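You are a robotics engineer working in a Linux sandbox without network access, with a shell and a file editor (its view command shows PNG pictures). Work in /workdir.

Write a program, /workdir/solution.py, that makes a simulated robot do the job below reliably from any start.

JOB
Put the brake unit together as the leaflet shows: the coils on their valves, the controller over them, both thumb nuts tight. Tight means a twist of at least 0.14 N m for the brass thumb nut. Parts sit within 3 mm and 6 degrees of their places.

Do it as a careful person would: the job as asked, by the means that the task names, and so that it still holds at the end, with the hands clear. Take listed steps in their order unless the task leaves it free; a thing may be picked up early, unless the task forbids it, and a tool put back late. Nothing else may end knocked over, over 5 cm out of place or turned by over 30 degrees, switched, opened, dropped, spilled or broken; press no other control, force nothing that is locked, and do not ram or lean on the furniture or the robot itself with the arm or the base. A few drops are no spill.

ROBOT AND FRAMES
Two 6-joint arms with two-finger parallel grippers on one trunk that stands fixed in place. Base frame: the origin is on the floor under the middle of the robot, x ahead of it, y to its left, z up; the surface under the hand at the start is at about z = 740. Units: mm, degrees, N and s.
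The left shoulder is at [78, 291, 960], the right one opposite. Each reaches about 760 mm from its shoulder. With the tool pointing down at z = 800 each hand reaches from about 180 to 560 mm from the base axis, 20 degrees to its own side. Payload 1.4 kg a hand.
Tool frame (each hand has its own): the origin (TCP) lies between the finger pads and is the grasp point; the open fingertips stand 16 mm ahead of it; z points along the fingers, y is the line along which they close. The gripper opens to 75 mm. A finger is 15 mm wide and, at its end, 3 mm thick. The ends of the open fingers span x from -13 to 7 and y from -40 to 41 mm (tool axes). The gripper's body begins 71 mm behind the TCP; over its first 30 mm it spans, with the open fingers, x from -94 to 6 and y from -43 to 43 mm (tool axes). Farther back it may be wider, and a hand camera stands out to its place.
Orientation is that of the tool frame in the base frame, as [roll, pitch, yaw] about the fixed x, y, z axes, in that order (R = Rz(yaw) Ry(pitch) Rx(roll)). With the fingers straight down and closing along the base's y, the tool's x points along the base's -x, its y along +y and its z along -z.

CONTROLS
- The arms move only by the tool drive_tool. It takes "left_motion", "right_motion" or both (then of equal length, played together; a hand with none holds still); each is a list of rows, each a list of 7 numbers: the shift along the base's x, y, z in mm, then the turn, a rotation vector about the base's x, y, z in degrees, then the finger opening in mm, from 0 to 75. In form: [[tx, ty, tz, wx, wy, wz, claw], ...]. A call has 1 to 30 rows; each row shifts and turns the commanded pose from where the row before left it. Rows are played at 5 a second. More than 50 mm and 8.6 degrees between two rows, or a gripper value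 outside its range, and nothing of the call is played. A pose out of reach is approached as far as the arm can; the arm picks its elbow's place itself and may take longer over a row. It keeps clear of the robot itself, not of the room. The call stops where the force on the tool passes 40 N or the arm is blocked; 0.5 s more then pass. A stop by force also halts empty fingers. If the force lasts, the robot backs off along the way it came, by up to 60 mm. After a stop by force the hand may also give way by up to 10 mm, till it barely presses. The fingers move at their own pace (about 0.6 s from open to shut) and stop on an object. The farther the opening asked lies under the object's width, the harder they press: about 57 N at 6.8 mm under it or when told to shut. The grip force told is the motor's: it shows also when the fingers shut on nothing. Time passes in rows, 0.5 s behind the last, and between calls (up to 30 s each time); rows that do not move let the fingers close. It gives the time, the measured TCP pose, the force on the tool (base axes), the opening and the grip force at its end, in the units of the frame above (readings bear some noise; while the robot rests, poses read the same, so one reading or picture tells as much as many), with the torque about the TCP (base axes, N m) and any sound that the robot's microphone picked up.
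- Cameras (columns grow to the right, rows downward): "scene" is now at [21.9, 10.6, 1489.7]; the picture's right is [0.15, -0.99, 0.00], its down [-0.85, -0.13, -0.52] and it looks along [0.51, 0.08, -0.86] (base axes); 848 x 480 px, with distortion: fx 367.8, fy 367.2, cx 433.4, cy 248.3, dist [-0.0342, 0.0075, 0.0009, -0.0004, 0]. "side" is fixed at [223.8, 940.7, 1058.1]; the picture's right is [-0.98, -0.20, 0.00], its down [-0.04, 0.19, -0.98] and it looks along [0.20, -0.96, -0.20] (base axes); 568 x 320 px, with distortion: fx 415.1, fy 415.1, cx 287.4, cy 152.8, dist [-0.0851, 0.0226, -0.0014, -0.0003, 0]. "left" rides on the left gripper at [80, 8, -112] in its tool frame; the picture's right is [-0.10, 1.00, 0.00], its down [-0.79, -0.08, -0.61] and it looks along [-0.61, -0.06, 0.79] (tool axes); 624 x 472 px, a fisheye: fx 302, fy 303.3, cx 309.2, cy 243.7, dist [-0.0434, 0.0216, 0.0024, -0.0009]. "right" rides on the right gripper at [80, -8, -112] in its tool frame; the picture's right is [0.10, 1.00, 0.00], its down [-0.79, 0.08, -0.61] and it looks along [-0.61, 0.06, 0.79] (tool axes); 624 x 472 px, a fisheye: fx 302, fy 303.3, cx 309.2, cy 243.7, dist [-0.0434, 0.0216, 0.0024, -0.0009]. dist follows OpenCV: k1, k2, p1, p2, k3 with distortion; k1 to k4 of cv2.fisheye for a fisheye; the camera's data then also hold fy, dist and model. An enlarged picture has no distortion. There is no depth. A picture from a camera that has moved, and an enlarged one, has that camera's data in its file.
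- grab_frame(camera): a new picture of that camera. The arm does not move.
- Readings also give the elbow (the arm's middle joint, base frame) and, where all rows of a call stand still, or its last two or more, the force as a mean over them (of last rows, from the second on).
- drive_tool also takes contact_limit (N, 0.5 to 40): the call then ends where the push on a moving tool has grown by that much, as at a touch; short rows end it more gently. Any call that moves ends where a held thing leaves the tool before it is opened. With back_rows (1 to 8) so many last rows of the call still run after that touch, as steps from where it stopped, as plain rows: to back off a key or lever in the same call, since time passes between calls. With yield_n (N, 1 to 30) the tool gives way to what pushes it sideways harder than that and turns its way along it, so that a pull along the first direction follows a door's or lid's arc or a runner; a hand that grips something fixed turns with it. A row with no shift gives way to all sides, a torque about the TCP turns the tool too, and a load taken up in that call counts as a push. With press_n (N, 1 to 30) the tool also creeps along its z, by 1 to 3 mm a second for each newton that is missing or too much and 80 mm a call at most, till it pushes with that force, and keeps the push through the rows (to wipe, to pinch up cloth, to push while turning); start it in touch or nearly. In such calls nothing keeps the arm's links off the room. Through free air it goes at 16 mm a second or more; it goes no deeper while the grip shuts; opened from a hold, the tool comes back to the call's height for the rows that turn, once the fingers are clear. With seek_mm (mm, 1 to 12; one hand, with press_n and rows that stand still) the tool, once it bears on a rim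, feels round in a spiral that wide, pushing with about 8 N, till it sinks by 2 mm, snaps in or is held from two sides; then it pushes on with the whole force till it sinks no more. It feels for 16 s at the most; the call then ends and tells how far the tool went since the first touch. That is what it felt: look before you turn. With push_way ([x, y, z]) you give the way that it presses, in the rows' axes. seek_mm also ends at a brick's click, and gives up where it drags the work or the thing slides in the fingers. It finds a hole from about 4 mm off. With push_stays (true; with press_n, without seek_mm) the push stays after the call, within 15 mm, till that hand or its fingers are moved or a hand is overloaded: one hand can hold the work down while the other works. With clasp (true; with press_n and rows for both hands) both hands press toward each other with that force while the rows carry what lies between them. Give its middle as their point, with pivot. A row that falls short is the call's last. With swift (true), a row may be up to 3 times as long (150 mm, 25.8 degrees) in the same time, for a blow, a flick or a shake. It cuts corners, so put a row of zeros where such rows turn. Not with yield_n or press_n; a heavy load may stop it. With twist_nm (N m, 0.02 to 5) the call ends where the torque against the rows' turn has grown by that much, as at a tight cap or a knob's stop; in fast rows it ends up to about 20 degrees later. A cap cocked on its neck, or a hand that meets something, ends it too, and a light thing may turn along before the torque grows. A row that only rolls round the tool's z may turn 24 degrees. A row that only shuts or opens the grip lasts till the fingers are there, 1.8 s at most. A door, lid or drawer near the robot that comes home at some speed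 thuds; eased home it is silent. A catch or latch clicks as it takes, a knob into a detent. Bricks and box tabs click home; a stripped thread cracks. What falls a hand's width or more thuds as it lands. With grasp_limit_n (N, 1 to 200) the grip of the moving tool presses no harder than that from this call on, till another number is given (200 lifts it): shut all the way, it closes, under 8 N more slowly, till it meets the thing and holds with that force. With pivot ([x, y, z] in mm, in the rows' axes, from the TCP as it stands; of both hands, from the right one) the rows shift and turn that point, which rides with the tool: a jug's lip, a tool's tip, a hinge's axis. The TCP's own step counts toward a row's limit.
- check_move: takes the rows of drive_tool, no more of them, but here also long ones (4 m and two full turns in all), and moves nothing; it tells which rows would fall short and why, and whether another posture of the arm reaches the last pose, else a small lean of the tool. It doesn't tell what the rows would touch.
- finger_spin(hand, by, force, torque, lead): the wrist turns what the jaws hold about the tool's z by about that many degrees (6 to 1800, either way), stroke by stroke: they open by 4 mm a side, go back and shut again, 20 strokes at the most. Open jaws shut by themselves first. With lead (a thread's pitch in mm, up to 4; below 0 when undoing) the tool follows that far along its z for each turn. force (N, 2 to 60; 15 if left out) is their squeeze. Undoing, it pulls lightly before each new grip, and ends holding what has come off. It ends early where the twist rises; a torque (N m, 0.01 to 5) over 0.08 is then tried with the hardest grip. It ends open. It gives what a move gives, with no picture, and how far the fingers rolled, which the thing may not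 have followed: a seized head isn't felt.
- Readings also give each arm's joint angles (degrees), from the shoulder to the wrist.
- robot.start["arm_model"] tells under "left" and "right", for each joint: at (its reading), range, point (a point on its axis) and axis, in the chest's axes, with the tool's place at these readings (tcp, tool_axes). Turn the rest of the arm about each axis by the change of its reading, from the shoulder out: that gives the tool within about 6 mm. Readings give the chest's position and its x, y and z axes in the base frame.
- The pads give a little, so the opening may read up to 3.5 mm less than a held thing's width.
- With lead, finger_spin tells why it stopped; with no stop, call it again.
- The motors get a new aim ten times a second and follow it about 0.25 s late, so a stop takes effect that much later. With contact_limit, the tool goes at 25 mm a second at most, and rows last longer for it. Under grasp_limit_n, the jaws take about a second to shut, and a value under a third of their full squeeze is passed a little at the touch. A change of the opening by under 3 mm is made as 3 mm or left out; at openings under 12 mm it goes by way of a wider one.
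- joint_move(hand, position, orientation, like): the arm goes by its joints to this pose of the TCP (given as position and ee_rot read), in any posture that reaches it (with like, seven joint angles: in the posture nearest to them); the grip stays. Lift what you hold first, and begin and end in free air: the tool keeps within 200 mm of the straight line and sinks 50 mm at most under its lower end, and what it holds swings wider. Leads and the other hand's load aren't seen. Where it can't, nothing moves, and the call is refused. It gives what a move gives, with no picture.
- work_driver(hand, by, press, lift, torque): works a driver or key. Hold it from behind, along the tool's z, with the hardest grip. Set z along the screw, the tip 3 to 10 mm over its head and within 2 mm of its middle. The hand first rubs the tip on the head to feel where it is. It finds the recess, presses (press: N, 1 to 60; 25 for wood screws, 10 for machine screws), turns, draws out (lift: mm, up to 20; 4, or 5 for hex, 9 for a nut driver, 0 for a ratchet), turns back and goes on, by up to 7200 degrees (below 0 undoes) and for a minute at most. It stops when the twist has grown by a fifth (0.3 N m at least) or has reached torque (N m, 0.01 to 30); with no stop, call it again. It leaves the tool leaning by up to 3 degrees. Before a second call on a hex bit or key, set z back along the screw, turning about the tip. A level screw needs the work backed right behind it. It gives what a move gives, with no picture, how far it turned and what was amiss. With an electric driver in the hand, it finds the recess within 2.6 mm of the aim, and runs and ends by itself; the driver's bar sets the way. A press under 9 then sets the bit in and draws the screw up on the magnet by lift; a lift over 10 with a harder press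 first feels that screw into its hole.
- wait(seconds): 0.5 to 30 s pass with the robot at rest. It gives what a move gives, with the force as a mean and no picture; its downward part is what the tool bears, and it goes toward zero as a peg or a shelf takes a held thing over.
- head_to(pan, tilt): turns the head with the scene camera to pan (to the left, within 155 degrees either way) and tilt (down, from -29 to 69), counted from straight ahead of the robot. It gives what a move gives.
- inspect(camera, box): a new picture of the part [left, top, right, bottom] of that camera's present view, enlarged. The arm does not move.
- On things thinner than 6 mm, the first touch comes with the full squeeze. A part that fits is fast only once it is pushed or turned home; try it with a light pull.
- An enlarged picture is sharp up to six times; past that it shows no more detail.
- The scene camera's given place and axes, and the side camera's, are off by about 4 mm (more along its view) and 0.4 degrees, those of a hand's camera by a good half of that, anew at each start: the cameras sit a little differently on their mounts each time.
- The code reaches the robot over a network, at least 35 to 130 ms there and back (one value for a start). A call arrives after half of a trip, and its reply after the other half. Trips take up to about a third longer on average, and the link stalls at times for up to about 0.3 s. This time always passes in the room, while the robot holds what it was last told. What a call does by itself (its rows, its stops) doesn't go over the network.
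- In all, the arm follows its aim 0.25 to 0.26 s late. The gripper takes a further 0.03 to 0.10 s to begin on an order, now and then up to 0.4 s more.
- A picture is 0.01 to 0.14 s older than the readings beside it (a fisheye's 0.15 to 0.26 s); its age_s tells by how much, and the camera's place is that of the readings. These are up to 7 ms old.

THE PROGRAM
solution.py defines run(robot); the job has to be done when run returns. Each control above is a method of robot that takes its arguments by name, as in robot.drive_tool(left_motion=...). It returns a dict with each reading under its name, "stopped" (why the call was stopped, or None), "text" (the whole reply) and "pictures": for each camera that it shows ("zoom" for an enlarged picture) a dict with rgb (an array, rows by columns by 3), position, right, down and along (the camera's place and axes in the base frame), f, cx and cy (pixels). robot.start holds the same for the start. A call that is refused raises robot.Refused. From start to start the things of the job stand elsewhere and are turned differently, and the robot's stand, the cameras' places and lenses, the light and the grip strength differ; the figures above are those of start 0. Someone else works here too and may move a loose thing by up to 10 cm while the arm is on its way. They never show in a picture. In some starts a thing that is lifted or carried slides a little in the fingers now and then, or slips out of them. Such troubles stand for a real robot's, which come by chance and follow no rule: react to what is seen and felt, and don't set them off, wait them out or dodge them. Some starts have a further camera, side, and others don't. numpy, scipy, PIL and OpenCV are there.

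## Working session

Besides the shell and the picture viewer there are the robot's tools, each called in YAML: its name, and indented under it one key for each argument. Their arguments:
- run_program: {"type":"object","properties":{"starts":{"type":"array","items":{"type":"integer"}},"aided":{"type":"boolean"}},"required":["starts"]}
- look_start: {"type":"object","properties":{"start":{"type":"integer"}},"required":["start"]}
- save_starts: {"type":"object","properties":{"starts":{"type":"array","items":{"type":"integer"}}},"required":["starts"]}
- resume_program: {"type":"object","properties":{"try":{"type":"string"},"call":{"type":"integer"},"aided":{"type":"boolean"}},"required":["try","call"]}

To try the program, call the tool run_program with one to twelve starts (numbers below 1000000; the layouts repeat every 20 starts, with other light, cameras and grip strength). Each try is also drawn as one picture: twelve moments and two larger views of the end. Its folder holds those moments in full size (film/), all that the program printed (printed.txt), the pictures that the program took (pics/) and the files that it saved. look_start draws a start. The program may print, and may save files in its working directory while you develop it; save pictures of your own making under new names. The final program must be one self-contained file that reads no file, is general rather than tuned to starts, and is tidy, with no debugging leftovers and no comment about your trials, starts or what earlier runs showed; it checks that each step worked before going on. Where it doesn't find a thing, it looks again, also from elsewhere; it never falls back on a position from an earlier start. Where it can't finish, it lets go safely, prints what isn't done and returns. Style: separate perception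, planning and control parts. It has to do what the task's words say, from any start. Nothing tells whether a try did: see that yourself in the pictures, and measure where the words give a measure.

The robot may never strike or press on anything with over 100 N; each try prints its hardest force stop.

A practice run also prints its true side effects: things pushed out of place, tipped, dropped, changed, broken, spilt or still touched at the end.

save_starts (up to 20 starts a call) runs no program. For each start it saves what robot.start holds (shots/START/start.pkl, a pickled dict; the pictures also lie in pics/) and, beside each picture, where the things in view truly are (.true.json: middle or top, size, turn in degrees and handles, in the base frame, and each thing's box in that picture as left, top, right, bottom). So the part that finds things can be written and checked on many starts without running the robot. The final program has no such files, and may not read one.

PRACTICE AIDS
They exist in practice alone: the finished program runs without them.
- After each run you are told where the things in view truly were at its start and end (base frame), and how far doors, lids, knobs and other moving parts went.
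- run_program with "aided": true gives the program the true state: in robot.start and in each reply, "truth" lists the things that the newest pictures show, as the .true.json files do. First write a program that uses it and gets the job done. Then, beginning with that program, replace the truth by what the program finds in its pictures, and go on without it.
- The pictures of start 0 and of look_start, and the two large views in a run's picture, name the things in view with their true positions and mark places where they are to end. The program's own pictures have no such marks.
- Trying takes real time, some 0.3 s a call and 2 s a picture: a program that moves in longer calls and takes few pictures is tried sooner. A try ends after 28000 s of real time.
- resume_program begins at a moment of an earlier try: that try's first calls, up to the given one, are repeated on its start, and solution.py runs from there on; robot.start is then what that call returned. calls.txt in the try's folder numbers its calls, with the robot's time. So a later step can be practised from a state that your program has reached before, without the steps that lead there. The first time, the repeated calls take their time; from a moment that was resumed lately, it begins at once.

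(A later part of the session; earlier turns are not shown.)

```bash
cd /workdir && cat src/10_geometry.py src/20_kit.py
```

```text
"""Assembles the brake unit: six coils, the controller and two thumb nuts.

The arms' readings are too coarse for this job, so every fine move is guided by
a hand camera: solid models of the parts are fitted to its pictures, and the
hand is moved by the difference between what is seen and what is wanted.

Poses are 4 x 4 matrices. Units are mm, degrees, N and N m.
"""
from dataclasses import dataclass, replace
from functools import cached_property, lru_cache
from itertools import product

import cv2
import numpy as np
from scipy.spatial import ConvexHull
from scipy.spatial.transform import Rotation


class Trouble(Exception):
    """A step did not go as planned."""


# =============================================================================
# Geometry
# =============================================================================

X, Y, Z = np.eye(3)


def unit(vector):
    return vector / (np.linalg.norm(vector, axis=-1, keepdims=True) + 1e-12)


def angle_between(a, b):
    return float(np.degrees(np.arccos(np.clip(unit(a) @ unit(b), -1, 1))))


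def heading(vector):
    return float(np.degrees(np.arctan2(vector[1], vector[0])))


def wrapped(degrees):
    return (degrees + 180) % 360 - 180


def turn(axis, degrees=1.0):
    """The rotation matrix of the rotation vector axis * degrees."""
    return cv2.Rodrigues(np.radians(np.asarray(axis, float) * degrees))[0]


def turn_vector(rotation):
    return Rotation.from_matrix(rotation).as_rotvec(degrees=True)


def turn_onto(a, b):
    """The least rotation that takes direction a to direction b."""
    axis = np.cross(unit(a), unit(b))
    if np.linalg.norm(axis) < 1e-6:
        axis = np.cross(a, X if abs(unit(a)[0]) < 0.9 else Y)
    return turn(unit(axis), angle_between(a, b))


def frame(position=(0, 0, 0), rotation=np.eye(3)):
    pose = np.eye(4)
    pose[:3, :3], pose[:3, 3] = rotation, position
    return pose


def inverse(pose):
    return frame(-pose[:3, :3].T @ pose[:3, 3], pose[:3, :3].T)


def place_of(pose):
    return pose[:3, 3].copy()


def axis_of(pose):
    return pose[:3, 2].copy()


def distance(a, b):
    return float(np.linalg.norm(a[:3, 3] - b[:3, 3]))


def carried(pose, points):
    """Points given in the frame of the pose, in the frame that holds the pose."""
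    return np.asarray(points, float) @ pose[:3, :3].T + pose[:3, 3]


def shifted(pose, shift):
    return frame(shift) @ pose


def raised(pose, rise):
    return shifted(pose, rise * Z)


def spun(pose, degrees):
    """The pose turned about its own z axis."""
    return pose @ frame(rotation=turn(Z, degrees))


def swing_between(a, b):
    """The rotation vector that takes pose a's axes to pose b's."""
    return turn_vector(b[:3, :3] @ a[:3, :3].T)


def turned(pose, rotation, pivot):
    return frame(pivot - rotation @ pivot, rotation) @ pose


def blend(a, b, share):
    """The pose that lies this share of the straight way from a to b."""
    return frame(place_of(a) + share * (place_of(b) - place_of(a)), turn(swing_between(a, b), share) @ a[:3, :3])


def line_points(a, b, step):
    count = max(1, int(np.linalg.norm(b - a) / step))
    return a + np.outer((np.arange(count) + 0.5) / count, b - a), np.tile(unit(b - a), (count, 1))


class Hull:
    """A convex solid, given by its corners."""

    def __init__(self, corners, colour=None):
        self.corners, self.colour = np.array(corners, float), colour
        hull = ConvexHull(self.corners)
        self.planes = np.unique(hull.equations.round(6), axis=0)
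        self.facets = self.corners[hull.simplices]

    def hit(self, origin, rays):
        """How far each ray goes before it enters the solid."""
        height = self.planes[:, :3] @ origin + self.planes[:, 3]
        rate = rays @ self.planes[:, :3].T + 1e-12
        reach = -height / rate
        enter = np.where(rate < 0, reach, -np.inf).max(axis=1)
        leave = np.where(rate > 0, reach, np.inf).min(axis=1)
        return np.where((enter < leave) & (enter > 0), enter, np.inf)

    def clearance(self, points):
        return (points @ self.planes[:, :3].T + self.planes[:, 3]).max(axis=1)

    def skin(self, step):
        """Points that cover the surface."""
        patches = []
        for a, b, c in self.facets:
            count = int(np.ceil(max(map(np.linalg.norm, (b - a, c - a, c - b))) / step * 1.5))
            u, v = (g.ravel() / count for g in np.mgrid[:count + 1, :count + 1])
            patches.append((a + np.outer(u, b - a) + np.outer(v, c - a))[u + v < 1.0001])
        points = np.vstack(patches)
        _, first = np.unique(np.floor(points / step), axis=0, return_index=True)
        return np.vstack([self.corners, points[first]])


class Box(Hull):
    def __init__(self, xs, ys, zs, colour=None, sharp=True):
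        super().__init__([(x, y, z) for x in xs for y in ys for z in zs], colour)
        self.sharp = sharp

    def edges(self, eye, step):
        """Points on the edges, and the edges' directions there."""
        pairs = [(i, i | bit) for i in range(8) for bit in (1, 2, 4) if not i & bit]
        return [line_points(self.corners[i], self.corners[j], step) for i, j in pairs
                if self.sharp and np.linalg.norm(self.corners[i] - self.corners[j]) > 1]


class Round:
    """A cylinder along the z axis of the frame `at`."""

    def __init__(self, radius, zs, colour=None, at=np.eye(4), rims=(0, 1), sides=True):
        self.radius, self.zs, self.colour = radius, zs, colour
        self.at, self.back, self.rims, self.sides = at, inverse(at), rims, sides
        self.corners = carried(at, [(x, y, z) for x in (-radius, radius)
                                    for y in (-radius, radius) for z in zs])

    def hit(self, origin, rays):
        origin, rays = carried(self.back, origin), rays @ self.at[:3, :3] + 1e-12
        a = (rays[:, :2] ** 2).sum(axis=1)
        b = rays[:, :2] @ origin[:2]
        square = b * b - a * (origin[:2] @ origin[:2] - self.radius ** 2)
        root = np.sqrt(np.maximum(square, 0))
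        low, high = ((z - origin[2]) / rays[:, 2] for z in self.zs)
        enter = np.maximum((-b - root) / a, np.minimum(low, high))
        leave = np.minimum((-b + root) / a, np.maximum(low, high))
        return np.where((square > 0) & (enter < leave) & (enter > 0), enter, np.inf)

    def clearance(self, points):
        x, y, z = carried(self.back, points).T
        return np.maximum(np.hypot(x, y) - self.radius, np.maximum(self.zs[0] - z, z - self.zs[1]))

    def moved(self, pose):
        return Round(self.radius, self.zs, self.colour, pose @ self.at, self.rims, self.sides)

    def hull(self):
        ring = [turn(Z, angle) @ X * self.radius for angle in range(0, 360, 30)]
        return Hull(carried(self.at, [point + z * Z for point in ring for z in self.zs]))

    def edges(self, eye, step):
        """Points on the rims and on the outline as seen from the eye, and their directions."""
        angles = np.linspace(0, 2 * np.pi, max(10, int(2 * np.pi * self.radius / step)), endpoint=False)
        ring = np.column_stack([np.cos(angles), np.sin(angles), 0 * angles])
        found = [(ring * self.radius + self.zs[end] * Z, np.cross(Z, ring)) for end in self.rims]
        eye = carried(self.back, eye)
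        off_axis = np.hypot(*eye[:2])
        if self.sides and off_axis > 1.5 * self.radius:
            for sign in (-1, 1):
                spread = sign * np.degrees(np.arccos(self.radius / off_axis))
                foot = turn(Z, heading(eye) + spread) @ X * self.radius
                found.append(line_points(foot + self.zs[0] * Z, foot + self.zs[1] * Z, step))
        return [(carried(self.at, points), ways @ self.at[:3, :3].T) for points, ways in found]


def disc(radius, z, colour=None, at=np.eye(4), facing=1):
    """A flat round mark on a face at height z that looks up (facing 1) or down (-1)."""
    return Round(radius, sorted((z, z + 0.03 * facing)), colour, at, rims=(0,), sides=False)


@dataclass(eq=False)
class Body:
    """Solids at a pose."""
    solids: list
    pose: np.ndarray

    def hit(self, origin, rays):
        """For each ray, the distance to the first solid and that solid's number (-1: none)."""
        origin, rays = carried(inverse(self.pose), origin), rays @ self.pose[:3, :3]
        reaches = np.array([solid.hit(origin, rays) for solid in self.solids])
        nearest = reaches.min(axis=0)
        return nearest, np.where(np.isfinite(nearest), reaches.argmin(axis=0), -1)

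    @cached_property
    def bounds(self):
        corners = carried(self.pose, np.vstack([solid.corners for solid in self.solids]))
        return corners.min(axis=0), corners.max(axis=0)

    def clearance(self, points, horizon):
        """How far each point is from the body, up to the horizon; below zero inside it."""
        low, high = self.bounds
        near = ((points > low - horizon) & (points < high + horizon)).all(axis=1)
        result = np.full(len(points), float(horizon))
        if near.any():
            local = carried(inverse(self.pose), points[near])
            gaps = np.min([solid.clearance(local) for solid in self.solids], axis=0)
            result[near] = np.minimum(gaps, horizon)
        return result


# =============================================================================
# Shapes of the kit and of the hands
# =============================================================================

# The block's frame lies in the middle of its top face, with x toward its motor.
# As the leaflet shows, the yellow coils go on the row by the motor.
BLOCK_HEIGHT, BOARD_THICKNESS = 46.0, 8.0
VALVE_HEIGHT, STUD_HEIGHT = 25.0, 41.0
VALVES = {'yellow': [(20, y) for y in (0, -30, 30)], 'blue': [(-20, y) for y in (0, -30, 30)]}
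STUDS = [(33, 52), (-25, -52)]
PEGS = [(x, y) for x in (53, -7) for y in (130, 180, 230)] + [(-64, -158), (-64, -218)]
COIL_HEIGHT, NUT_HEIGHT, CONTROLLER_HEIGHT, CONNECTOR_HEIGHT = 22.0, 14.0, 32.0, 17.0


def stud_solids(x, y):
    at = frame((x, y, 0))
    return [Round(2.9, (0, STUD_HEIGHT - 1), None, at, rims=(0,)),
            Round(2.0, (STUD_HEIGHT - 1, STUD_HEIGHT), None, at, rims=(1,), sides=False)]


def block_solids():
    forward = turn(Y, 90)
    solids = [Box((-45.4, 45.4), (-61.5, 61.5), (-0.4, 0), 'grey'),
              Box((-45.4, 45.4), (-61.5, 61.5), (-BLOCK_HEIGHT, -0.5), sharp=False),
              Round(20.6, (48, 96), 'black', frame((0, 0, -22.5), forward), rims=(1,))]
    solids += [Round(6.45, (-49.2, -45), 'red', frame((0, y, -17), forward)) for y in (-33, -11, 11, 33)]
    for x, y in VALVES['yellow'] + VALVES['blue']:
        at = frame((x, y, 0))
        solids += [disc(6.5, 0, None, at), Round(4, (0, 22.5), None, at, rims=()),
                   Round(2.2, (22.5, VALVE_HEIGHT), None, at, rims=(1,), sides=False)]
    return solids + [solid for x, y in STUDS for solid in stud_solids(x, y)]


def board_solids():
    top = -BLOCK_HEIGHT
    solids = [Box((-99, 121), (-280, 280), (top - 20, top), 'board')]
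    solids += [Round(3.5, (top, top + 9), 'grey', frame((x, y, 0))) for x, y in PEGS]
    for side in (-1, 1):
        solids += [Box((-53, -30), (side * 46, side * 69), (top, top + 9), 'grey'),
                   Box((33, 53), (side * 62, side * 69), (top, top + 9), 'grey')]
    return solids


def coil_solids(colour):
    """The frame lies in the middle; z points to the thick flange with the rings."""
    top = COIL_HEIGHT / 2
    rings = [disc(radius, top + 0.03 * i, material) for i, (radius, material) in enumerate(
        [(8.33, 'ring'), (7.33, colour), (6.33, 'ring'), (5.33, colour), (4.42, None)])]
    return [Round(11, (5, top), colour), Round(11, (-top, -8), colour), Round(11.15, (-8, 5), 'copper'),
            disc(5.6, -top, facing=-1)] + rings


def nut_solids():
    """The frame lies in the middle; the collar is underneath."""
    top, waist = NUT_HEIGHT / 2, -3
    return [Round(12.42, (top - 0.05, top), 'brass', rims=(1,), sides=False),
            Round(12.42, (waist + 0.05, top - 0.05), 'brass side', rims=()),
            Round(12.42, (waist, waist + 0.05), 'brass', rims=(0,), sides=False),
            Round(6.5, (-top, waist), 'brass', rims=(0,)),
            disc(3.3, top), disc(3.3, -top, facing=-1)]


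def controller_solids():
    """The frame lies in the middle of the lid; once fitted, its axes are the block's."""
    top = CONNECTOR_HEIGHT
    return [Box((-46, 46), (-62, 62), (-CONTROLLER_HEIGHT, 0), 'black'),
            Box((-12, 12), (-22, 22), (0, top), 'black'),
            Box((-9, 9), (-19, 19), (top, top + 0.05), 'black'),
            Box((-40, -23), (-7, 51), (0, 0.05), 'white'),
            Box((-7, 7), (-26, -21), (3.5, 14.5), 'latch')
            ] + [disc(3.5, 0, None, frame((x, y, 0))) for x, y in STUDS]


BLOCK, BOARD = block_solids(), board_solids()
SHAPES = {'yellow': coil_solids('yellow'), 'blue': coil_solids('blue'),
          'nut': nut_solids(), 'controller': controller_solids()}
COILS = ('yellow', 'blue')
NAMES = {'yellow': 'yellow coil', 'blue': 'blue coil', 'nut': 'thumb nut', 'controller': 'controller'}



@dataclass(eq=False)
class Part:
    kind: str
    pose: np.ndarray

    @property
    def body(self):
        return Body(SHAPES[self.kind], self.pose)

    def on(self, block):
        return Part(self.kind, block @ self.pose)


# The parts' places in the block's frame, in the leaflet's order.
CONTROLLER_SEAT = Part('controller', frame((0, 0, CONTROLLER_HEIGHT)))
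COIL_SEATS = [Part(kind, frame((x, y, COIL_HEIGHT / 2))) for kind in COILS for x, y in VALVES[kind]]
NUT_SEATS = [Part('nut', frame((x, y, CONTROLLER_HEIGHT + NUT_HEIGHT / 2))) for x, y in STUDS]
SEATS = COIL_SEATS + [CONTROLLER_SEAT] + NUT_SEATS

# How far over its place a part meets its valve or studs.
ENTRY = {'yellow': VALVE_HEIGHT, 'blue': VALVE_HEIGHT, 'controller': STUD_HEIGHT,
         'nut': STUD_HEIGHT - CONTROLLER_HEIGHT}

# A finger in the tool frame, as (x, thickness, z) outward from its inner face.
FINGER_TIP = 16.0
FINGER = [[(6, 3, FINGER_TIP), (-6, 3, FINGER_TIP), (6, 8, -3), (-25, 7, -3)],
          [(6, 8, -3), (-25, 7, -3), (6, 30, -48), (-70, 20, -48)],
          [(6, 31, -48), (-95, 20, -48), (6, 31, -72), (-95, 20, -72)]]


def finger_solids(opening):
    return [Hull([(x, side * (opening / 2 + y), z) for x, thickness, z in piece for y in (0, thickness)])
            for side in (-1, 1) for piece in FINGER]
```

```bash
cd /workdir && cat src/30_vision.py src/40_cameras.py
```

```text
# =============================================================================
# Perception: pictures and the fitting of models to them
# =============================================================================

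# Per material: its share of a usual picture; the mean of log(red / green), log(blue / green)
# and log(brightness) after white balance; and the lower triangle of their spread.
MATERIALS = {
    'table': (0.30, (-0.16, -0.16, 4.79), (0.025, 0.00, 0.025, 0.00, 0.01, 0.25)),
    'board': (0.30, (-0.41, 0.33, 4.47), (0.05, -0.02, 0.03, -0.02, 0.01, 0.27)),
    'blue': (0.02, (-0.43, 0.53, 4.40), (0.12, -0.06, 0.05, 0.15, 0.02, 0.28)),
    'yellow': (0.02, (0.19, -1.19, 4.64), (0.045, -0.16, 0.24, 0.04, 0.09, 0.35)),
    'copper': (0.02, (0.45, -0.55, 3.86), (0.10, -0.12, 0.20, 0.11, -0.06, 0.26)),
    'brass': (0.02, (0.25, -0.84, 4.54), (0.045, -0.04, 0.08, -0.02, 0.16, 0.26)),
    'brass side': (0.02, (-0.02, -0.60, 4.05), (0.13, -0.24, 0.14, 0.14, 0.03, 0.22)),
    'latch': (0.01, (0.29, -1.29, 4.54), (0.045, -0.25, 0.24, -0.14, 0.16, 0.40)),
    'red': (0.01, (0.97, -0.01, 4.12), (0.20, -0.04, 0.12, -0.04, -0.14, 0.27)),
    'black': (0.08, (0.03, -0.05, 3.90), (0.05, -0.02, 0.045, 0.05, -0.02, 0.30)),
    'grey': (0.08, (0.02, -0.05, 5.05), (0.03, -0.01, 0.035, -0.04, 0.09, 0.30)),
    'white': (0.04, (0.03, -0.07, 5.25), (0.03, 0.00, 0.03, -0.02, 0.05, 0.32)),
    'ring': (0.02, (0.05, -0.18, 4.83), (0.10, -0.31, 0.11, 0.03, -0.05, 0.25)),
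}
TABLE_COLOUR = np.array([110.0, 130.0, 110.0])


def colour_features(rgb):
    logs = np.log(rgb + 6.0)
    return np.stack([logs[..., 0] - logs[..., 1], logs[..., 2] - logs[..., 1],
                     np.log(rgb.mean(axis=-1) + 6.0)], axis=-1)


def material_evidence(rgb):
    """For each material, by how much (a log ratio) each pixel speaks for it."""
    features, likelihoods = colour_features(rgb), {}
    for name, (_, mean, triangle) in MATERIALS.items():
        spread = np.zeros((3, 3))
        spread[np.tril_indices(3)] = triangle
        offsets = (features - np.float32(mean)) @ np.linalg.inv(spread).T.astype(np.float32)
        likelihoods[name] = (1 + (offsets ** 2).sum(axis=-1) / 6) ** -4.5 / abs(np.linalg.det(spread))
    anything = sum(MATERIALS[name][0] * value for name, value in likelihoods.items()) + 0.01
    return {name: np.clip(np.log(value / anything + 1e-6), -3, 3).astype(np.float32)
            for name, value in likelihoods.items()}


def camera_pose(picture):
    axes = np.column_stack([picture['right'], picture['down'], picture['along']])
    return frame(picture['position'], Rotation.from_matrix(axes).as_matrix())


def lens_pixels(lens, points):
    """Where points of the camera's frame fall in its plain, distorted picture."""
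    x, y, z = np.atleast_2d(points).T
    off_axis, k = np.hypot(x, y) + 1e-9, lens.get('dist', np.zeros(4))
    if lens.get('model') == 'fisheye':
        r = np.arctan2(off_axis, z)
        r = r * (1 + k[0] * r ** 2 + k[1] * r ** 4 + k[2] * r ** 6 + k[3] * r ** 8)
    else:
        r = np.minimum(off_axis / np.maximum(z, 1e-3), 2.0)
        r = r * (1 + k[0] * r ** 2 + k[1] * r ** 4)
    return np.column_stack([lens['f'] * r * x / off_axis + lens['cx'],
                            lens.get('fy', lens['f']) * r * y / off_axis + lens['cy']])


class View:
    """An enlarged picture, the camera's pose, and the bodies known to block the sight."""

    def __init__(self, picture, pose, gains, blockers=()):
        self.rgb = picture['rgb'].astype(np.float32) * np.float32(gains)
        self.f, self.centre = picture['f'], np.array([picture['cx'], picture['cy']])
        self.pose, self.blockers = pose, list(blockers)
        self.height, self.width = self.rgb.shape[:2]

    @property
    def eye(self):
        return place_of(self.pose)

    @cached_property
    def smooth(self):
        return cv2.GaussianBlur(self.rgb, (0, 0), 0.8)

    @cached_property
    def evidence(self):
        return material_evidence(self.smooth)

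    @cached_property
    def blocked(self):
        """Marks the pixels in which a blocker, or its close surroundings, may show."""
        mask = np.zeros((self.height, self.width), np.uint8)
        for body in self.blockers:
            for solid in body.solids:
                outline = cv2.convexHull(np.int32(self.pixels(carried(body.pose, solid.corners))))
                cv2.fillConvexPoly(mask, outline, 1)
                cv2.polylines(mask, [outline], True, 1, 1 + int(self.f * 0.012))
        return mask

    def pixels(self, points):
        local = carried(inverse(self.pose), points)
        return self.f * local[..., :2] / np.maximum(local[..., 2:], 5.0) + self.centre

    def rays(self, pixels):
        flat = (np.asarray(pixels, float) - self.centre) / self.f
        return unit(np.concatenate([flat, np.ones_like(flat[..., :1])], axis=-1)) @ self.pose[:3, :3].T

    def on_level(self, pixels, z):
        rays = self.rays(pixels)
        return self.eye + rays * (z - self.eye[2]) / rays[..., 2:]

    def scale(self, point):
        """Pixels per mm at a point."""
        return self.f / max(carried(inverse(self.pose), point)[2], 20.0)

    def shows(self, pixels, margin=3):
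        x, y = np.moveaxis(np.int32(np.clip(pixels, -1e4, 1e4)), -1, 0)
        inside = (x >= margin) & (x < self.width - margin) & (y >= margin) & (y < self.height - margin)
        return inside & (self.blocked[y.clip(0, self.height - 1), x.clip(0, self.width - 1)] == 0)


def sampled(image, pixels):
    pixels = np.float32(pixels)
    return cv2.remap(image, pixels[..., 0], pixels[..., 1], cv2.INTER_LINEAR, borderMode=cv2.BORDER_REPLICATE)


def painted(view, body, cells, others=()):
    """The body's solids as the camera would see them: the grid of pixels, and a solid for each."""
    low, high = body.bounds
    corners = view.pixels([(x, y, z) for x in (low[0], high[0]) for y in (low[1], high[1])
                           for z in (low[2], high[2])])
    (left, top), (right, bottom) = corners.min(axis=0), corners.max(axis=0)
    left, top = max(left, -view.width), max(top, -view.height)
    right, bottom = min(right, 2 * view.width), min(bottom, 2 * view.height)
    grid = np.stack(np.meshgrid(np.arange(left, max(right, left + cells), cells),
                                np.arange(top, max(bottom, top + cells), cells)), axis=-1)
    rays = view.rays(grid.reshape(-1, 2))
    reach, numbers = body.hit(view.eye, rays)
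    for other in others:
        numbers[other.hit(view.eye, rays)[0] < reach] = -1
    return grid, numbers.reshape(grid.shape[:2])


def colour_match(view, body, others=()):
    """The evidence for the body's colours: its sum (in mm squared), and its mean over what shows."""
    size = np.linalg.norm(np.subtract(*body.bounds))
    scale = view.scale(place_of(body.pose))
    step = max(1.0, size * scale / 110)
    grid, numbers = painted(view, body, step, others)
    shown, total, count = view.shows(grid), 0.0, 0
    for number, solid in enumerate(body.solids):
        where = shown & (numbers == number)
        if solid.colour and where.any():
            x, y = np.int32(grid[where] + 0.5).T
            total += view.evidence[solid.colour][y, x].sum()
            count += len(x)
    return total * (step / scale) ** 2, total / max(count, 1)


def colour_search(view, solids, poses, reach, others=()):
    """Slides each pose across the picture, by `reach` mm at most, to where the colours fit best.

    Returns (score, pose) pairs, the best first.
    """
    size = np.linalg.norm(np.subtract(*Body(solids, np.eye(4)).bounds))
    middle = place_of(poses[0])
    cell = max(1.0, view.scale(middle) * max(size / 90, 0.9))
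    span = int(np.ceil(reach * view.scale(middle) / cell))
    maps = {colour: cv2.blur(view.evidence[colour] * (view.blocked == 0), (int(cell) | 1,) * 2)
            for colour in {solid.colour for solid in solids} - {None}}
    results = []
    for pose in poses:
        grid, numbers = painted(view, Body(solids, pose), cell, others)
        corner = grid[0, 0] - span * cell
        window = np.array([[cell, 0, corner[0]], [0, cell, corner[1]]])
        extent = (grid.shape[1] + 2 * span, grid.shape[0] + 2 * span)
        scores = np.zeros((2 * span + 1, 2 * span + 1), np.float32)
        for colour, image in maps.items():
            stencil = np.isin(numbers, [i for i, solid in enumerate(solids) if solid.colour == colour])
            if stencil.any():
                patch = cv2.warpAffine(image, window, extent, flags=cv2.INTER_LINEAR | cv2.WARP_INVERSE_MAP)
                scores += cv2.matchTemplate(patch, np.float32(stencil), cv2.TM_CCORR)
        row, column = np.unravel_index(scores.argmax(), scores.shape)
        pixel = view.pixels(place_of(pose))
        swing = turn_onto(view.rays(pixel), view.rays(pixel + cell * (np.array([column, row]) - span)))
        place = place_of(turned(pose, swing, view.eye))
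        area = (cell / view.scale(middle)) ** 2
        results.append((float(scores.max()) * area, frame(place, pose[:3, :3])))
    return sorted(results, key=lambda result: -result[0])


def visible_edges(view, body, step, others):
    """Points on the body's edges that the camera should see, with their normals in the picture."""
    eye = carried(inverse(body.pose), view.eye)
    pieces = [piece for solid in body.solids for piece in solid.edges(eye, step)]
    points = carried(body.pose, np.vstack([piece[0] for piece in pieces]))
    ways = np.vstack([piece[1] for piece in pieces]) @ body.pose[:3, :3].T
    pixels = view.pixels(points)
    keep = view.shows(pixels)
    points, ways, pixels = points[keep], ways[keep], pixels[keep]
    reach, rays = np.linalg.norm(points - view.eye, axis=1), unit(points - view.eye)
    keep = body.hit(view.eye, rays)[0] > reach - 0.6
    for other in others:
        keep &= other.hit(view.eye, rays)[0] > reach - 0.6
    along = unit(view.pixels(points + 0.1 * ways) - pixels)
    return points[keep], pixels[keep], (along @ [[0, -1], [1, 0]])[keep]


def find_edges(view, body, pixels, normals, span):
    """Looks along each normal for the edge that fits best: its offset, and its strength (0 to 1)."""
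    offsets = np.arange(-span - 3, span + 4)
    path = pixels[:, None] + offsets[None, :, None] * normals[:, None]
    along = normals[:, None] @ [[0, 1], [-1, 0]]
    profile = sum(sampled(view.smooth, path + side * along) for side in (-1.2, 0, 1.2)) / 3
    change = profile[:, 4:-2] - profile[:, 2:-4]
    shade = change.mean(axis=2, keepdims=True)
    contrast = np.sqrt(shade[..., 0] ** 2 + 3 * ((change - shade) ** 2).mean(axis=2))
    contrast /= profile.mean(axis=(1, 2))[:, None] + 25
    contrast *= view.shows(path[:, 3:-3])
    merit = np.sqrt(contrast) * np.exp(-0.5 * (offsets[3:-3] / (span + 1.0)) ** 2)
    colours = np.array([solid.colour or '' for solid in body.solids] + [''])
    for side, part in ((-1, slice(0, -6)), (1, slice(6, None))):
        beside = colours[body.hit(view.eye, view.rays(pixels + side * 2.5 * normals))[1]]
        for colour in set(beside) - {''}:
            rows = beside == colour
            merit[rows] *= 0.35 + 0.65 / (1 + np.exp(-1.5 * sampled(view.evidence[colour], path[rows, part])))
    peaks = (contrast[:, 1:-1] >= contrast[:, :-2]) & (contrast[:, 1:-1] > contrast[:, 2:])
    best = (merit[:, 1:-1] * peaks).argmax(axis=1) + 1
    rows = np.arange(len(best))
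    before, peak, after = (contrast[rows, best + i] for i in (-1, 0, 1))
    fraction = np.clip(0.5 * (before - after) / (before - 2 * peak + after - 1e-9), -1, 1)
    strength = np.clip((peak - 0.012) / 0.05, 0, 1) * peaks[rows, best - 1]
    return offsets[3:-3][best] + fraction, strength


@dataclass
class Fit:
    pose: np.ndarray
    support: float = 0.0  # the share of the expected edges that was found in place
    colour: float = -3.0  # the mean evidence for the expected colours
    score: float = -1e9  # the summed evidence for them
    doubt: float = np.inf  # how far off the position may be, in mm


def fit_edges(view, solids, pose, reach, others=(), sway=20.0, rise=50.0):
    """Moves the pose until the model's edges lie on the picture's, which are within `reach` mm.

    It is held to its first tilt by `sway` degrees and to its first height by `rise` mm.
    """
    first, scale = pose, view.scale(place_of(pose))
    size = np.linalg.norm(np.subtract(*Body(solids, np.eye(4)).bounds))
    step = max(2.0 / scale, size / 130)
    widest = max(reach * scale, 3.0)
    is_round = all(isinstance(solid, Round) for solid in solids)
    stiffness = 1 / np.array([50, 50, rise, sway, sway, 20.0]) ** 2
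    for span in np.int32(np.ceil(np.r_[widest, np.geomspace(widest, 3, 4), 3])):
        body = Body(solids, pose)
        points, pixels, normals = visible_edges(view, body, step, others)
        if len(points) < 20:
            return Fit(pose)
        offsets, strength = find_edges(view, body, pixels, normals, span)
        goals, local = pixels + offsets[:, None] * normals, carried(inverse(pose), points)
        for tolerance in np.maximum(span * np.array([0.7, 0.4, 0.25, 0.2]), 0.7):
            points = carried(pose, local)
            misses = ((goals - view.pixels(points)) * normals).sum(axis=1)
            pull = np.column_stack([((view.pixels(points + 0.01 * axis) - view.pixels(points)) * normals)
                                    .sum(axis=1) / 0.01 for axis in (X, Y, Z)])
            twist = np.radians(np.cross(points - place_of(pose), pull))
            if is_round:
                twist -= np.outer(twist @ axis_of(pose), axis_of(pose))
            jacobian = np.hstack([pull, twist])
            weights = 0.3 * strength / (1 + (misses / tolerance) ** 2) ** 2
            strayed = np.r_[place_of(pose) - place_of(first), turn_vector(pose[:3, :3] @ first[:3, :3].T)]
            normal_matrix = jacobian.T @ (jacobian * weights[:, None]) + np.diag(stiffness)
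            move = np.linalg.solve(normal_matrix, jacobian.T @ (weights * misses) - stiffness * strayed)
            if is_round:
                move[3:] -= (move[3:] @ axis_of(pose)) * axis_of(pose)
            pose = frame(place_of(pose) + move[:3], turn(move[3:]) @ pose[:3, :3])
    support = float(np.mean(strength * np.exp(-0.5 * (misses / 1.1) ** 2)))
    score, colour = colour_match(view, Body(solids, pose), others)
    doubt = float(np.sqrt(np.trace(np.linalg.inv(normal_matrix)[:3, :3])))
    return Fit(pose, support, colour, score, doubt)


def locate(view, solids, guesses, reach, others=(), enough=0.75):
    """The best fit near any of the guesses, whose positions may be `reach` mm off."""
    size = np.linalg.norm(np.subtract(*Body(solids, np.eye(4)).bounds))
    if size > 100 and reach > 6:
        sight = unit(place_of(guesses[0]) - view.eye)
        guesses = [shifted(turned(guess, turn(Z, spin), place_of(guess)), sight * depth)
                   for guess in guesses for spin in (0, -4, 4) for depth in np.linspace(-reach, reach, 5)]
    best = Fit(guesses[0])
    for _, pose in colour_search(view, solids, guesses, reach, others)[:6]:
        fit = fit_edges(view, solids, pose, 1 + size / 60, others)
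        if 0.2 < fit.support < enough:
            fit = fit_edges(view, solids, fit.pose, 1 + size / 60, others)
        best = max(best, fit, key=lambda fit: fit.support)
        if best.support > enough:
            break
    return best


class Camera:
    """One of the robot's cameras, with its colours balanced on the table in front of the robot."""

    def __init__(self, robot, name, table_points):
        self.robot, self.name = robot, name
        self.lens = robot.grab_frame(camera=name)['pictures'][name]
        self.pose = camera_pose(self.lens)
        self.size = np.array(self.lens['rgb'].shape[1::-1])
        pixels = lens_pixels(self.lens, carried(inverse(self.pose), table_points))
        x, y = np.int32(pixels[((pixels > 0) & (pixels < self.size - 1)).all(axis=1)]).T
        self.gains = TABLE_COLOUR / np.median(self.lens['rgb'][y, x] + 1.0, axis=0)

    def view(self, points, blockers=(), correction=np.eye(4)):
        """An enlarged picture that shows the points, as far as they are in sight."""
        pixels = lens_pixels(self.lens, carried(inverse(self.pose), points)).clip(0, self.size)
        low, high = pixels.min(axis=0), pixels.max(axis=0)
        half = np.clip((high - low) / 2, self.size / 12, self.size * 0.45)
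        if self.lens.get('model') == 'fisheye':
            half = np.full(2, min(half.max(), self.size.min() * 0.45))
        middle = np.clip((low + high) / 2, half, self.size - half - 1)
        box = [int(value) for value in (*(middle - half), *(middle + half))]
        picture = self.robot.inspect(camera=self.name, box=box)['pictures']['zoom']
        return View(picture, correction @ camera_pose(picture), self.gains, blockers)


def around(point, radius):
    return point + radius * np.vstack([np.eye(3), -np.eye(3)])


def table_patch(ys):
    """Points of the bare table just ahead of the robot."""
    return np.array([(x, y, 740) for x in range(230, 380, 10) for y in range(*ys, 10)], float)


def fingertip_ray(view, backdrop, expected):
    """The line of sight to a fingertip: the topmost patch that is darker than with the finger elsewhere."""
    darker = np.uint8(view.smooth.mean(axis=2) < 0.62 * backdrop.smooth.mean(axis=2))
    pixels = np.argwhere(cv2.morphologyEx(darker, cv2.MORPH_OPEN, np.ones((3, 3))))[:, ::-1]
    scale = view.scale(expected)
    pixels = pixels[(np.abs(pixels - view.pixels(expected)) < 9 * scale).all(axis=1)]
    return view.rays(pixels[:int(6 * scale ** 2)].mean(axis=0) if len(pixels) else view.pixels(expected))


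def mount_error(tool, views, gaps):
    """How far a hand's camera is from its given place, in the tool frame, told by the fingertips at two openings."""
    rows, misses = [], []
    for (view, backdrop, gap), side in product(zip(views, views[::-1], gaps), (-1, 1)):
        tip = carried(tool, [5.5, side * (gap / 2 + 1.5), FINGER_TIP - 1])
        ray = fingertip_ray(view, backdrop, tip)
        across = np.eye(3) - np.outer(ray, ray)
        rows.append(across @ tool[:3, :3])
        misses.append(across @ (tip - view.eye))
    solutions = []
    for spare in range(4):
        matrix, wanted = np.vstack(np.delete(rows, spare, 0)), np.delete(misses, spare, 0).ravel()
        shift = np.linalg.lstsq(matrix, wanted, rcond=None)[0]
        solutions.append((np.abs(matrix @ shift - wanted).max(), shift))
    residue, shift = min(solutions, key=lambda solution: solution[0])
    return shift if residue < 0.6 and np.linalg.norm(shift) < 12 else np.zeros(3)
```

```bash
cd /workdir && cat src/45_survey.py src/50_arm.py
```

```text
# =============================================================================
# Perception: the survey of the table
# =============================================================================

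TABLE_GUESS = 740.0
SEARCH_TILES = [(xs, ys) for xs in ((210, 500), (470, 740)) for ys in ((-580, 40), (0, 620))]


def area_points(xs, ys, level):
    return np.array([(x, y, z) for x in xs for y in ys for z in (level, level + 30)], float)


def spots(view, colours, level, size, least):
    """Where patches of these colours, `size` mm wide, show over a level: (strength, point) pairs."""
    evidence = np.max([view.evidence[colour] for colour in colours], axis=0).clip(-1, 3)
    width = size * view.scale(view.on_level(view.centre, level))
    strength = cv2.GaussianBlur(evidence, (0, 0), width / 3)
    peaks = strength >= cv2.dilate(strength, np.ones((int(2 * width) | 1,) * 2))
    rows, columns = np.nonzero(peaks & (strength > least) & (view.blocked == 0))
    found = zip(strength[rows, columns], view.on_level(np.column_stack([columns, rows]), level))
    return sorted(found, key=lambda spot: -spot[0])


def across_sight(eye, a, b):
    """How far apart two points seem from the eye, in mm at the first one."""
    return float(np.linalg.norm(np.cross(a - eye, unit(b - eye))))


def attitudes(kind):
    """The ways in which a loose part may stand, lean or lie."""
    if kind == 'controller':
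        return [turn(Z, yaw) for yaw in range(0, 360, 10)]
    return [turn(Z, yaw) @ turn(Y, tilt) for tilt, step in ((0, 360), (180, 360), (25, 60), (55, 45), (90, 20))
            for yaw in range(0, 360, step)]


def lowered(part, eye, ground, level):
    """The part's pose slid along the line of sight to the lowest place where it is free and in view."""
    sight, skin = unit(place_of(part.pose) - eye), part_skin(part.kind)[:, :3]
    for height in np.arange(level, level + 130, 1.0):
        pose = shifted(part.pose, sight * (height - carried(part.pose, skin)[:, 2].min()) / sight[2])
        points = carried(pose, skin)
        reach, rays = np.linalg.norm(points - eye, axis=1), unit(points - eye)
        if all(body.clearance(points, 1).min() > -1.2 for body in ground):
            if np.mean(np.min([body.hit(eye, rays)[0] for body in ground], axis=0) < reach - 3) < 0.75:
                break
    return pose


def recognise(view, kinds, point, reach, ground, level):
    """The part of one of these kinds that shows near the point, or None."""
    fits = []
    for kind in kinds:
        place = place_of(lowered(Part(kind, frame(point)), view.eye, ground, level))
        guesses = [frame(place, rotation) for rotation in attitudes(kind)]
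        ranked = colour_search(view, SHAPES[kind], guesses, reach, ground)
        fits += [(score, kind, pose) for score, pose in ranked[:5]]
    top = max(score for score, _, _ in fits)
    best = (0.0, None)
    for _, kind, pose in (entry for entry in fits if entry[0] > max(0.6 * top, 30)):
        for span in (4, 2.5) if kind == 'controller' else (2, 1.2):
            fit = fit_edges(view, SHAPES[kind], pose, span, ground, rise=8 if kind == 'controller' else 2)
            pose = fit.pose
        if fit.support > 0.58 and fit.colour > 0.8:
            best = max(best, (fit.support + fit.score / top, Part(kind, pose)), key=lambda entry: entry[0])
    part = best[1]
    return part and Part(part.kind, lowered(part, view.eye, ground, level))


class Clutter:
    """Whatever else stands on the table, taken to rise steeply from its outline."""
    CELL, SLOPE, HIGHEST, CORNER = 4.0, 1.9, 150.0, np.array([260.0, -720])

    def __init__(self, view, level):
        cells = np.moveaxis(np.mgrid[:160, :360], 0, -1) * self.CELL + self.CORNER
        pixels = view.pixels(np.dstack([cells, np.full(cells.shape[:2], level)]))
        foreign = view.shows(pixels) & (sampled(cv2.blur(view.evidence['table'], (3, 3)), pixels) < -2)
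        foreign = cv2.morphologyEx(np.uint8(foreign), cv2.MORPH_OPEN, cv2.getStructuringElement(cv2.MORPH_ELLIPSE, (11, 11)))
        self.depth = (cv2.distanceTransform(foreign, cv2.DIST_L2, 5)
                      - cv2.distanceTransform(1 - foreign, cv2.DIST_L2, 5)) * self.CELL
        self.level = level
        self.bounds = np.array([self.CORNER[0], -2000, level]), np.array([2000, 2000, level + self.HIGHEST])

    def inside(self, points):
        """How far within the outline the points lie; below zero outside it."""
        cells = np.int32((points[..., :2] - self.CORNER) / self.CELL).clip(0, np.array(self.depth.shape) - 1)
        return self.depth[cells[..., 0], cells[..., 1]]

    def clearance(self, points, horizon):
        over = points[:, 2] - self.level
        flank = (over - self.SLOPE * self.inside(points)) / np.hypot(1, self.SLOPE)
        return np.minimum(np.maximum(flank, over - self.HIGHEST), horizon)


@dataclass
class Scene:
    block: np.ndarray
    filled: list  # the seats that hold their parts
    loose: list
    clutter: Clutter = None

    @property
    def level(self):
        return self.block[2, 3] - BLOCK_HEIGHT - BOARD_THICKNESS

    @property
    def ground(self):
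        """What a loose part can rest on."""
        return [Body(BOARD[:1], self.block), Body(BLOCK[:3], self.block)] + [
            seat.on(self.block).body for seat in self.filled if seat is CONTROLLER_SEAT]

    @property
    def landmark(self):
        """The body by which a hand's camera finds the seats: the controller, or else the block with its coils."""
        if CONTROLLER_SEAT in self.filled:
            return CONTROLLER_SEAT.on(self.block).body
        return Body(BLOCK + [solid.moved(seat.pose) for seat in self.filled for solid in SHAPES[seat.kind]], self.block)

    def lacking(self, kind):
        return sum(seat.kind == kind for seat in SEATS if seat not in self.filled) - sum(
            part.kind == kind for part in self.loose)

    def obstacles(self, *without):
        table = Body([Box((-500, 1500), (-1500, 1500), (-100, 0))], frame(self.level * Z))
        parts = [part for part in self.loose if part not in without]
        parts += [seat.on(self.block) for seat in self.filled if seat not in without]
        return [PLATFORM, table, self.clutter, Body(BOARD, self.block), Body(BLOCK, self.block)] + [
            part.body for part in parts]


class Scout:
    """Finds the block and the parts with the head's camera, while the arms are parked."""

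    def __init__(self, robot):
        robot.head_to(pan=0, tilt=58)
        self.camera = Camera(robot, 'scene', table_patch((-300, 300)))
        self.block, self.known = None, []

    def find_block(self):
        """The block is told by its red plugs; on the leaflet's drawings its edges don't fit."""
        level = TABLE_GUESS + BLOCK_HEIGHT + BOARD_THICKNESS
        view = self.camera.view(area_points((300, 700), (-450, 450), level))
        for _, plugs in spots(view, ['red'], level - 17, 30, -0.9):
            guess = frame(plugs + [49, 0, 17])
            close = self.camera.view(around(place_of(guess), 110))
            fit = locate(close, BLOCK, [spun(guess, yaw) for yaw in (0, -12, 12)], 20)
            if fit.support > 0.55 and angle_between(axis_of(fit.pose), Z) < 8:
                upright = frame(place_of(fit.pose), turn(Z, heading(fit.pose[:3, 0])))
                return fit_edges(close, BLOCK, upright, 1.5, sway=0.01, rise=2).pose
        raise Trouble('the valve block is not to be seen')

    def filled_seats(self):
        view = self.camera.view(around(carried(self.block, [0, 0, 10]), 95))

        def holds(seat, rises=(0,)):
            for pose in (raised(seat.on(self.block).pose, rise) for rise in rises):
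                fit = fit_edges(view, SHAPES[seat.kind], pose, 2, sway=3, rise=0.5)
                if fit.support > 0.35 and fit.colour > 0.3 and distance(fit.pose, pose) < 2.8:
                    return True
            return False
        if holds(CONTROLLER_SEAT):
            return COIL_SEATS + [CONTROLLER_SEAT] + [seat for seat in NUT_SEATS if holds(seat, (0, 3, 6, 9))]
        return [seat for seat in COIL_SEATS if holds(seat)]

    def examine(self, scene, kinds, point, size):
        """Adds the part that shows at the point to the scene, from memory if it hasn't moved."""
        eye = place_of(self.camera.pose)
        present = scene.loose + [seat.on(scene.block) for seat in scene.filled]
        if any(across_sight(eye, point, place_of(part.pose)) < size for part in present
               if (part.kind == 'controller') == ('controller' in kinds)):
            return
        view = self.camera.view(around(point, 2.2 * size))
        for part in self.known:
            if part.kind in kinds and across_sight(eye, point, place_of(part.pose)) < size:
                fit = fit_edges(view, SHAPES[part.kind], part.pose, 2, scene.ground, rise=0.5)
                if fit.support > 0.5 and distance(fit.pose, part.pose) < 2:
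                    scene.loose.append(part)
                    return
        part = recognise(view, kinds, point, 0.7 * size, scene.ground, scene.level)
        if part and scene.lacking(part.kind) > 0 and not any(
                other.kind == part.kind and distance(other.pose, part.pose) < 15 for other in present):
            scene.loose.append(part)

    def survey(self):
        if self.block is None:
            self.block = self.find_block()
        scene = Scene(self.block, self.filled_seats(), [])
        fixed = [Body(BOARD, scene.block), Body(BLOCK, scene.block)]
        wide = self.camera.view(area_points((260, 900), (-720, 720), scene.level))
        for _, point in spots(wide, ['black'], scene.level + CONTROLLER_HEIGHT, 60, 0.0):
            if scene.lacking('controller') and 230 < point[0] < 760 and abs(point[1]) < 620:
                self.examine(scene, ['controller'], point, 55)
        wide.blockers = fixed + [part.body for part in scene.loose + [seat.on(scene.block) for seat in scene.filled]]
        del wide.blocked
        scene.clutter = Clutter(wide, scene.level)
        seeds = []
        for tile in SEARCH_TILES:
            view = self.camera.view(area_points(*tile, scene.level))
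            seeds += spots(view, ['yellow', 'blue', 'ring', 'copper', 'brass', 'brass side'], scene.level + 11, 14, 0.3)
        seeds.sort(key=lambda seed: (scene.clutter.inside(seed[1]) > -10, -seed[0]))
        for _, point in seeds[:45]:
            if any(scene.lacking(kind) > 0 for kind in (*COILS, 'nut')) and scene.clutter.inside(point) < 20:
                self.examine(scene, [*COILS, 'nut'], point, 15)
        self.known = list(scene.loose)
        return scene


# =============================================================================
# Planning: reach, clearance and routes
# =============================================================================

SHOULDERS = {'left': np.array([60.0, 300, 960]), 'right': np.array([60.0, -300, 960])}
SHOULDER_OFFSET, UPPER_ARM, FOREARM, ELBOW_OFFSET, WRIST = 20.0, 264.0, 252.24, 13.76, 74.0
WRIST_IN_TOOL, CAMERA_IN_TOOL = np.array([-44, 0, -166.3]), np.array([80.0, 0, -112])
DOWN = np.diag([-1.0, 1, -1])
PARKED = {'left': frame((250, 460, 980), DOWN), 'right': frame((250, -400, 980), DOWN)}
PLATFORM = Body([Box((-300, 165), (-420, 420), (700, 870))], np.eye(4))
TRAVEL_CLEARANCE = 28.0


def posture_of(side, pose):
    """The arm's swing, its wrist's radius and height, and the hand's pitch, sway and roll."""
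    wrist = carried(pose, WRIST_IN_TOOL) - SHOULDERS[side]
    swing = heading(wrist)
    hand = turn(Z, -swing) @ pose[:3, :3] @ DOWN
    pitch, roll = np.arctan2(hand[0, 2], hand[2, 2]), np.arctan2(hand[1, 0], hand[1, 1])
    sway = -np.arcsin(np.clip(hand[1, 2], -1, 1))
    return np.array([swing, np.hypot(*wrist[:2]) - SHOULDER_OFFSET + WRIST * np.sin(pitch),
                     wrist[2] + WRIST * np.cos(pitch), *np.degrees([pitch, sway, roll])])


def pose_of(side, posture):
    swing, radius, height, pitch, sway, roll = posture
    rotation = turn(Z, swing) @ turn(Y, pitch) @ turn(X, sway) @ turn(Z, roll) @ DOWN
    wrist = np.array([radius + SHOULDER_OFFSET, 0, height]) - turn(Y, pitch) @ Z * WRIST
    return frame(SHOULDERS[side] + turn(Z, swing) @ wrist - rotation @ WRIST_IN_TOOL, rotation)


def slack(side, pose):
    """How far the arm is from its nearest limit, in mm, with 2 mm to a degree."""
    _, radius, height, pitch, sway, roll = posture_of(side, pose)
    span = max(np.hypot(radius, height), 20.0)
    if span >= UPPER_ARM + FOREARM:
        return UPPER_ARM + FOREARM - span
    bend = np.degrees(np.arccos((span ** 2 - UPPER_ARM ** 2 - FOREARM ** 2) / (2 * UPPER_ARM * FOREARM)))
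    rise = np.arccos((span ** 2 + UPPER_ARM ** 2 - FOREARM ** 2) / (2 * UPPER_ARM * span))
    shoulder, elbow = 90 - np.degrees(np.arctan2(height, radius) + rise), bend + ELBOW_OFFSET
    wrist = pitch - shoulder - elbow + 180
    margins = (shoulder + 60, 160 - elbow, 88 - abs(wrist), 88 - abs(sway), 118 - abs(roll))
    return min(UPPER_ARM + FOREARM - span, radius - 100, 2 * min(margins))


def padded(solids, step, padding):
    """Points on the solids, each with the room that it is to be given."""
    points = np.vstack([(solid if isinstance(solid, Hull) else solid.hull()).skin(step) for solid in solids])
    return np.column_stack([points, np.full(len(points), padding)])


@lru_cache
def hand_skin(opening):
    fingers = finger_solids(opening)
    camera = Hull([(x, y, z) for x, z in ((103, -125), (89, -107), (85, -139), (71, -121)) for y in (-21, 21)]
                  + [(0, y, z) for y in (-12, 12) for z in (-130, -90)])
    return np.vstack([padded(fingers[0::3], 3.5, 0), padded(fingers[1::3], 8, 2),
                      padded(fingers[2::3] + [Box((-95, 6), (-46, 46), (-105, -71)), camera], 16, 6),
                      padded([Round(45, (-220, -105), at=frame((-44, 0, 0)))], 28, 12)])


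@lru_cache
def part_skin(kind):
    return padded([s for s in SHAPES[kind] if np.ptp(s.corners[:, 2]) > 1], 7 if kind == 'controller' else 4, 0)


def skin_of(opening, kind=None, held=None):
    """The hand and the part that it holds, as padded points in the tool frame."""
    skin = hand_skin(round(opening))
    if kind:
        part = part_skin(kind)
        skin = np.vstack([skin, np.column_stack([carried(held, part[:, :3]), part[:, 3]])])
    return skin


def room(pose, skin, obstacles, horizon=TRAVEL_CLEARANCE):
    """The least gap between the skin, at this pose, and the obstacles."""
    points = carried(pose, skin[:, :3])
    low, high, least = points.min(axis=0) - horizon - 12, points.max(axis=0) + horizon + 12, horizon
    for body in obstacles:
        if (body.bounds[0] < high).all() and (body.bounds[1] > low).all():
            least = min(least, (body.clearance(points, horizon + 12) - skin[:, 3]).min())
    return least


def backed_off(side, pose, rise):
    """The pose lifted, and drawn toward the shoulder if that is needed to keep it in reach."""
    inward = unit((SHOULDERS[side] - place_of(pose)) * [1, 1, 0])
    options = [shifted(pose, rise * Z + back * inward) for back in np.linspace(0, rise, 6)]
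    return max(options, key=lambda option: min(slack(side, option), 12))


def stand_off(side, pose, skin, obstacles, least=40):
    """The nearest pose above this one at which the arm's errors can do no harm."""
    for rise in range(least, 150, 12):
        above = backed_off(side, pose, rise)
        if room(above, skin, obstacles) >= TRAVEL_CLEARANCE:
            break
    return above


def sweep(side, start, goal):
    """Poses from start to goal along which the arm's joints move evenly."""
    a, b = posture_of(side, start), posture_of(side, goal)
    count = 1 + int(max(np.abs(b - a) @ [0, 0, 0, 1, 1, 1] / 14, abs(b[5] - a[5]) / 7,
                        abs(b[0] - a[0]) / 4, distance(start, goal) / 35))
    return [pose_of(side, a + (b - a) * (i + 1) / count) for i in range(count)]


def route(side, start, goal, skin, obstacles):
    """The lowest way from start to goal that is well clear of the obstacles, or else the clearest."""
    middle = frame(SHOULDERS[side] * [1, 0.75, 1] + [290, 0, 0], DOWN)
    detours = [[]] + [[backed_off(side, start, rise), backed_off(side, goal, rise)] for rise in (35, 70, 110)]
    detours += [[backed_off(side, start, rise), middle, backed_off(side, goal, rise)] for rise in (50, 120)]
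    wanted = min(room(start, skin, obstacles), room(goal, skin, obstacles)) - 3
    best = (-np.inf, None)
    for stops in ([start] + detour + [goal] for detour in detours):
        poses = [pose for a, b in zip(stops, stops[1:]) for pose in sweep(side, a, b)]
        if min(slack(side, pose) for pose in poses) >= min(2, slack(side, start)):
            least = min(room(pose, skin, obstacles) for pose in poses)
            best = max(best, (least, poses), key=lambda option: option[0])
            if least >= wanted:
                break
    return best[1]
```

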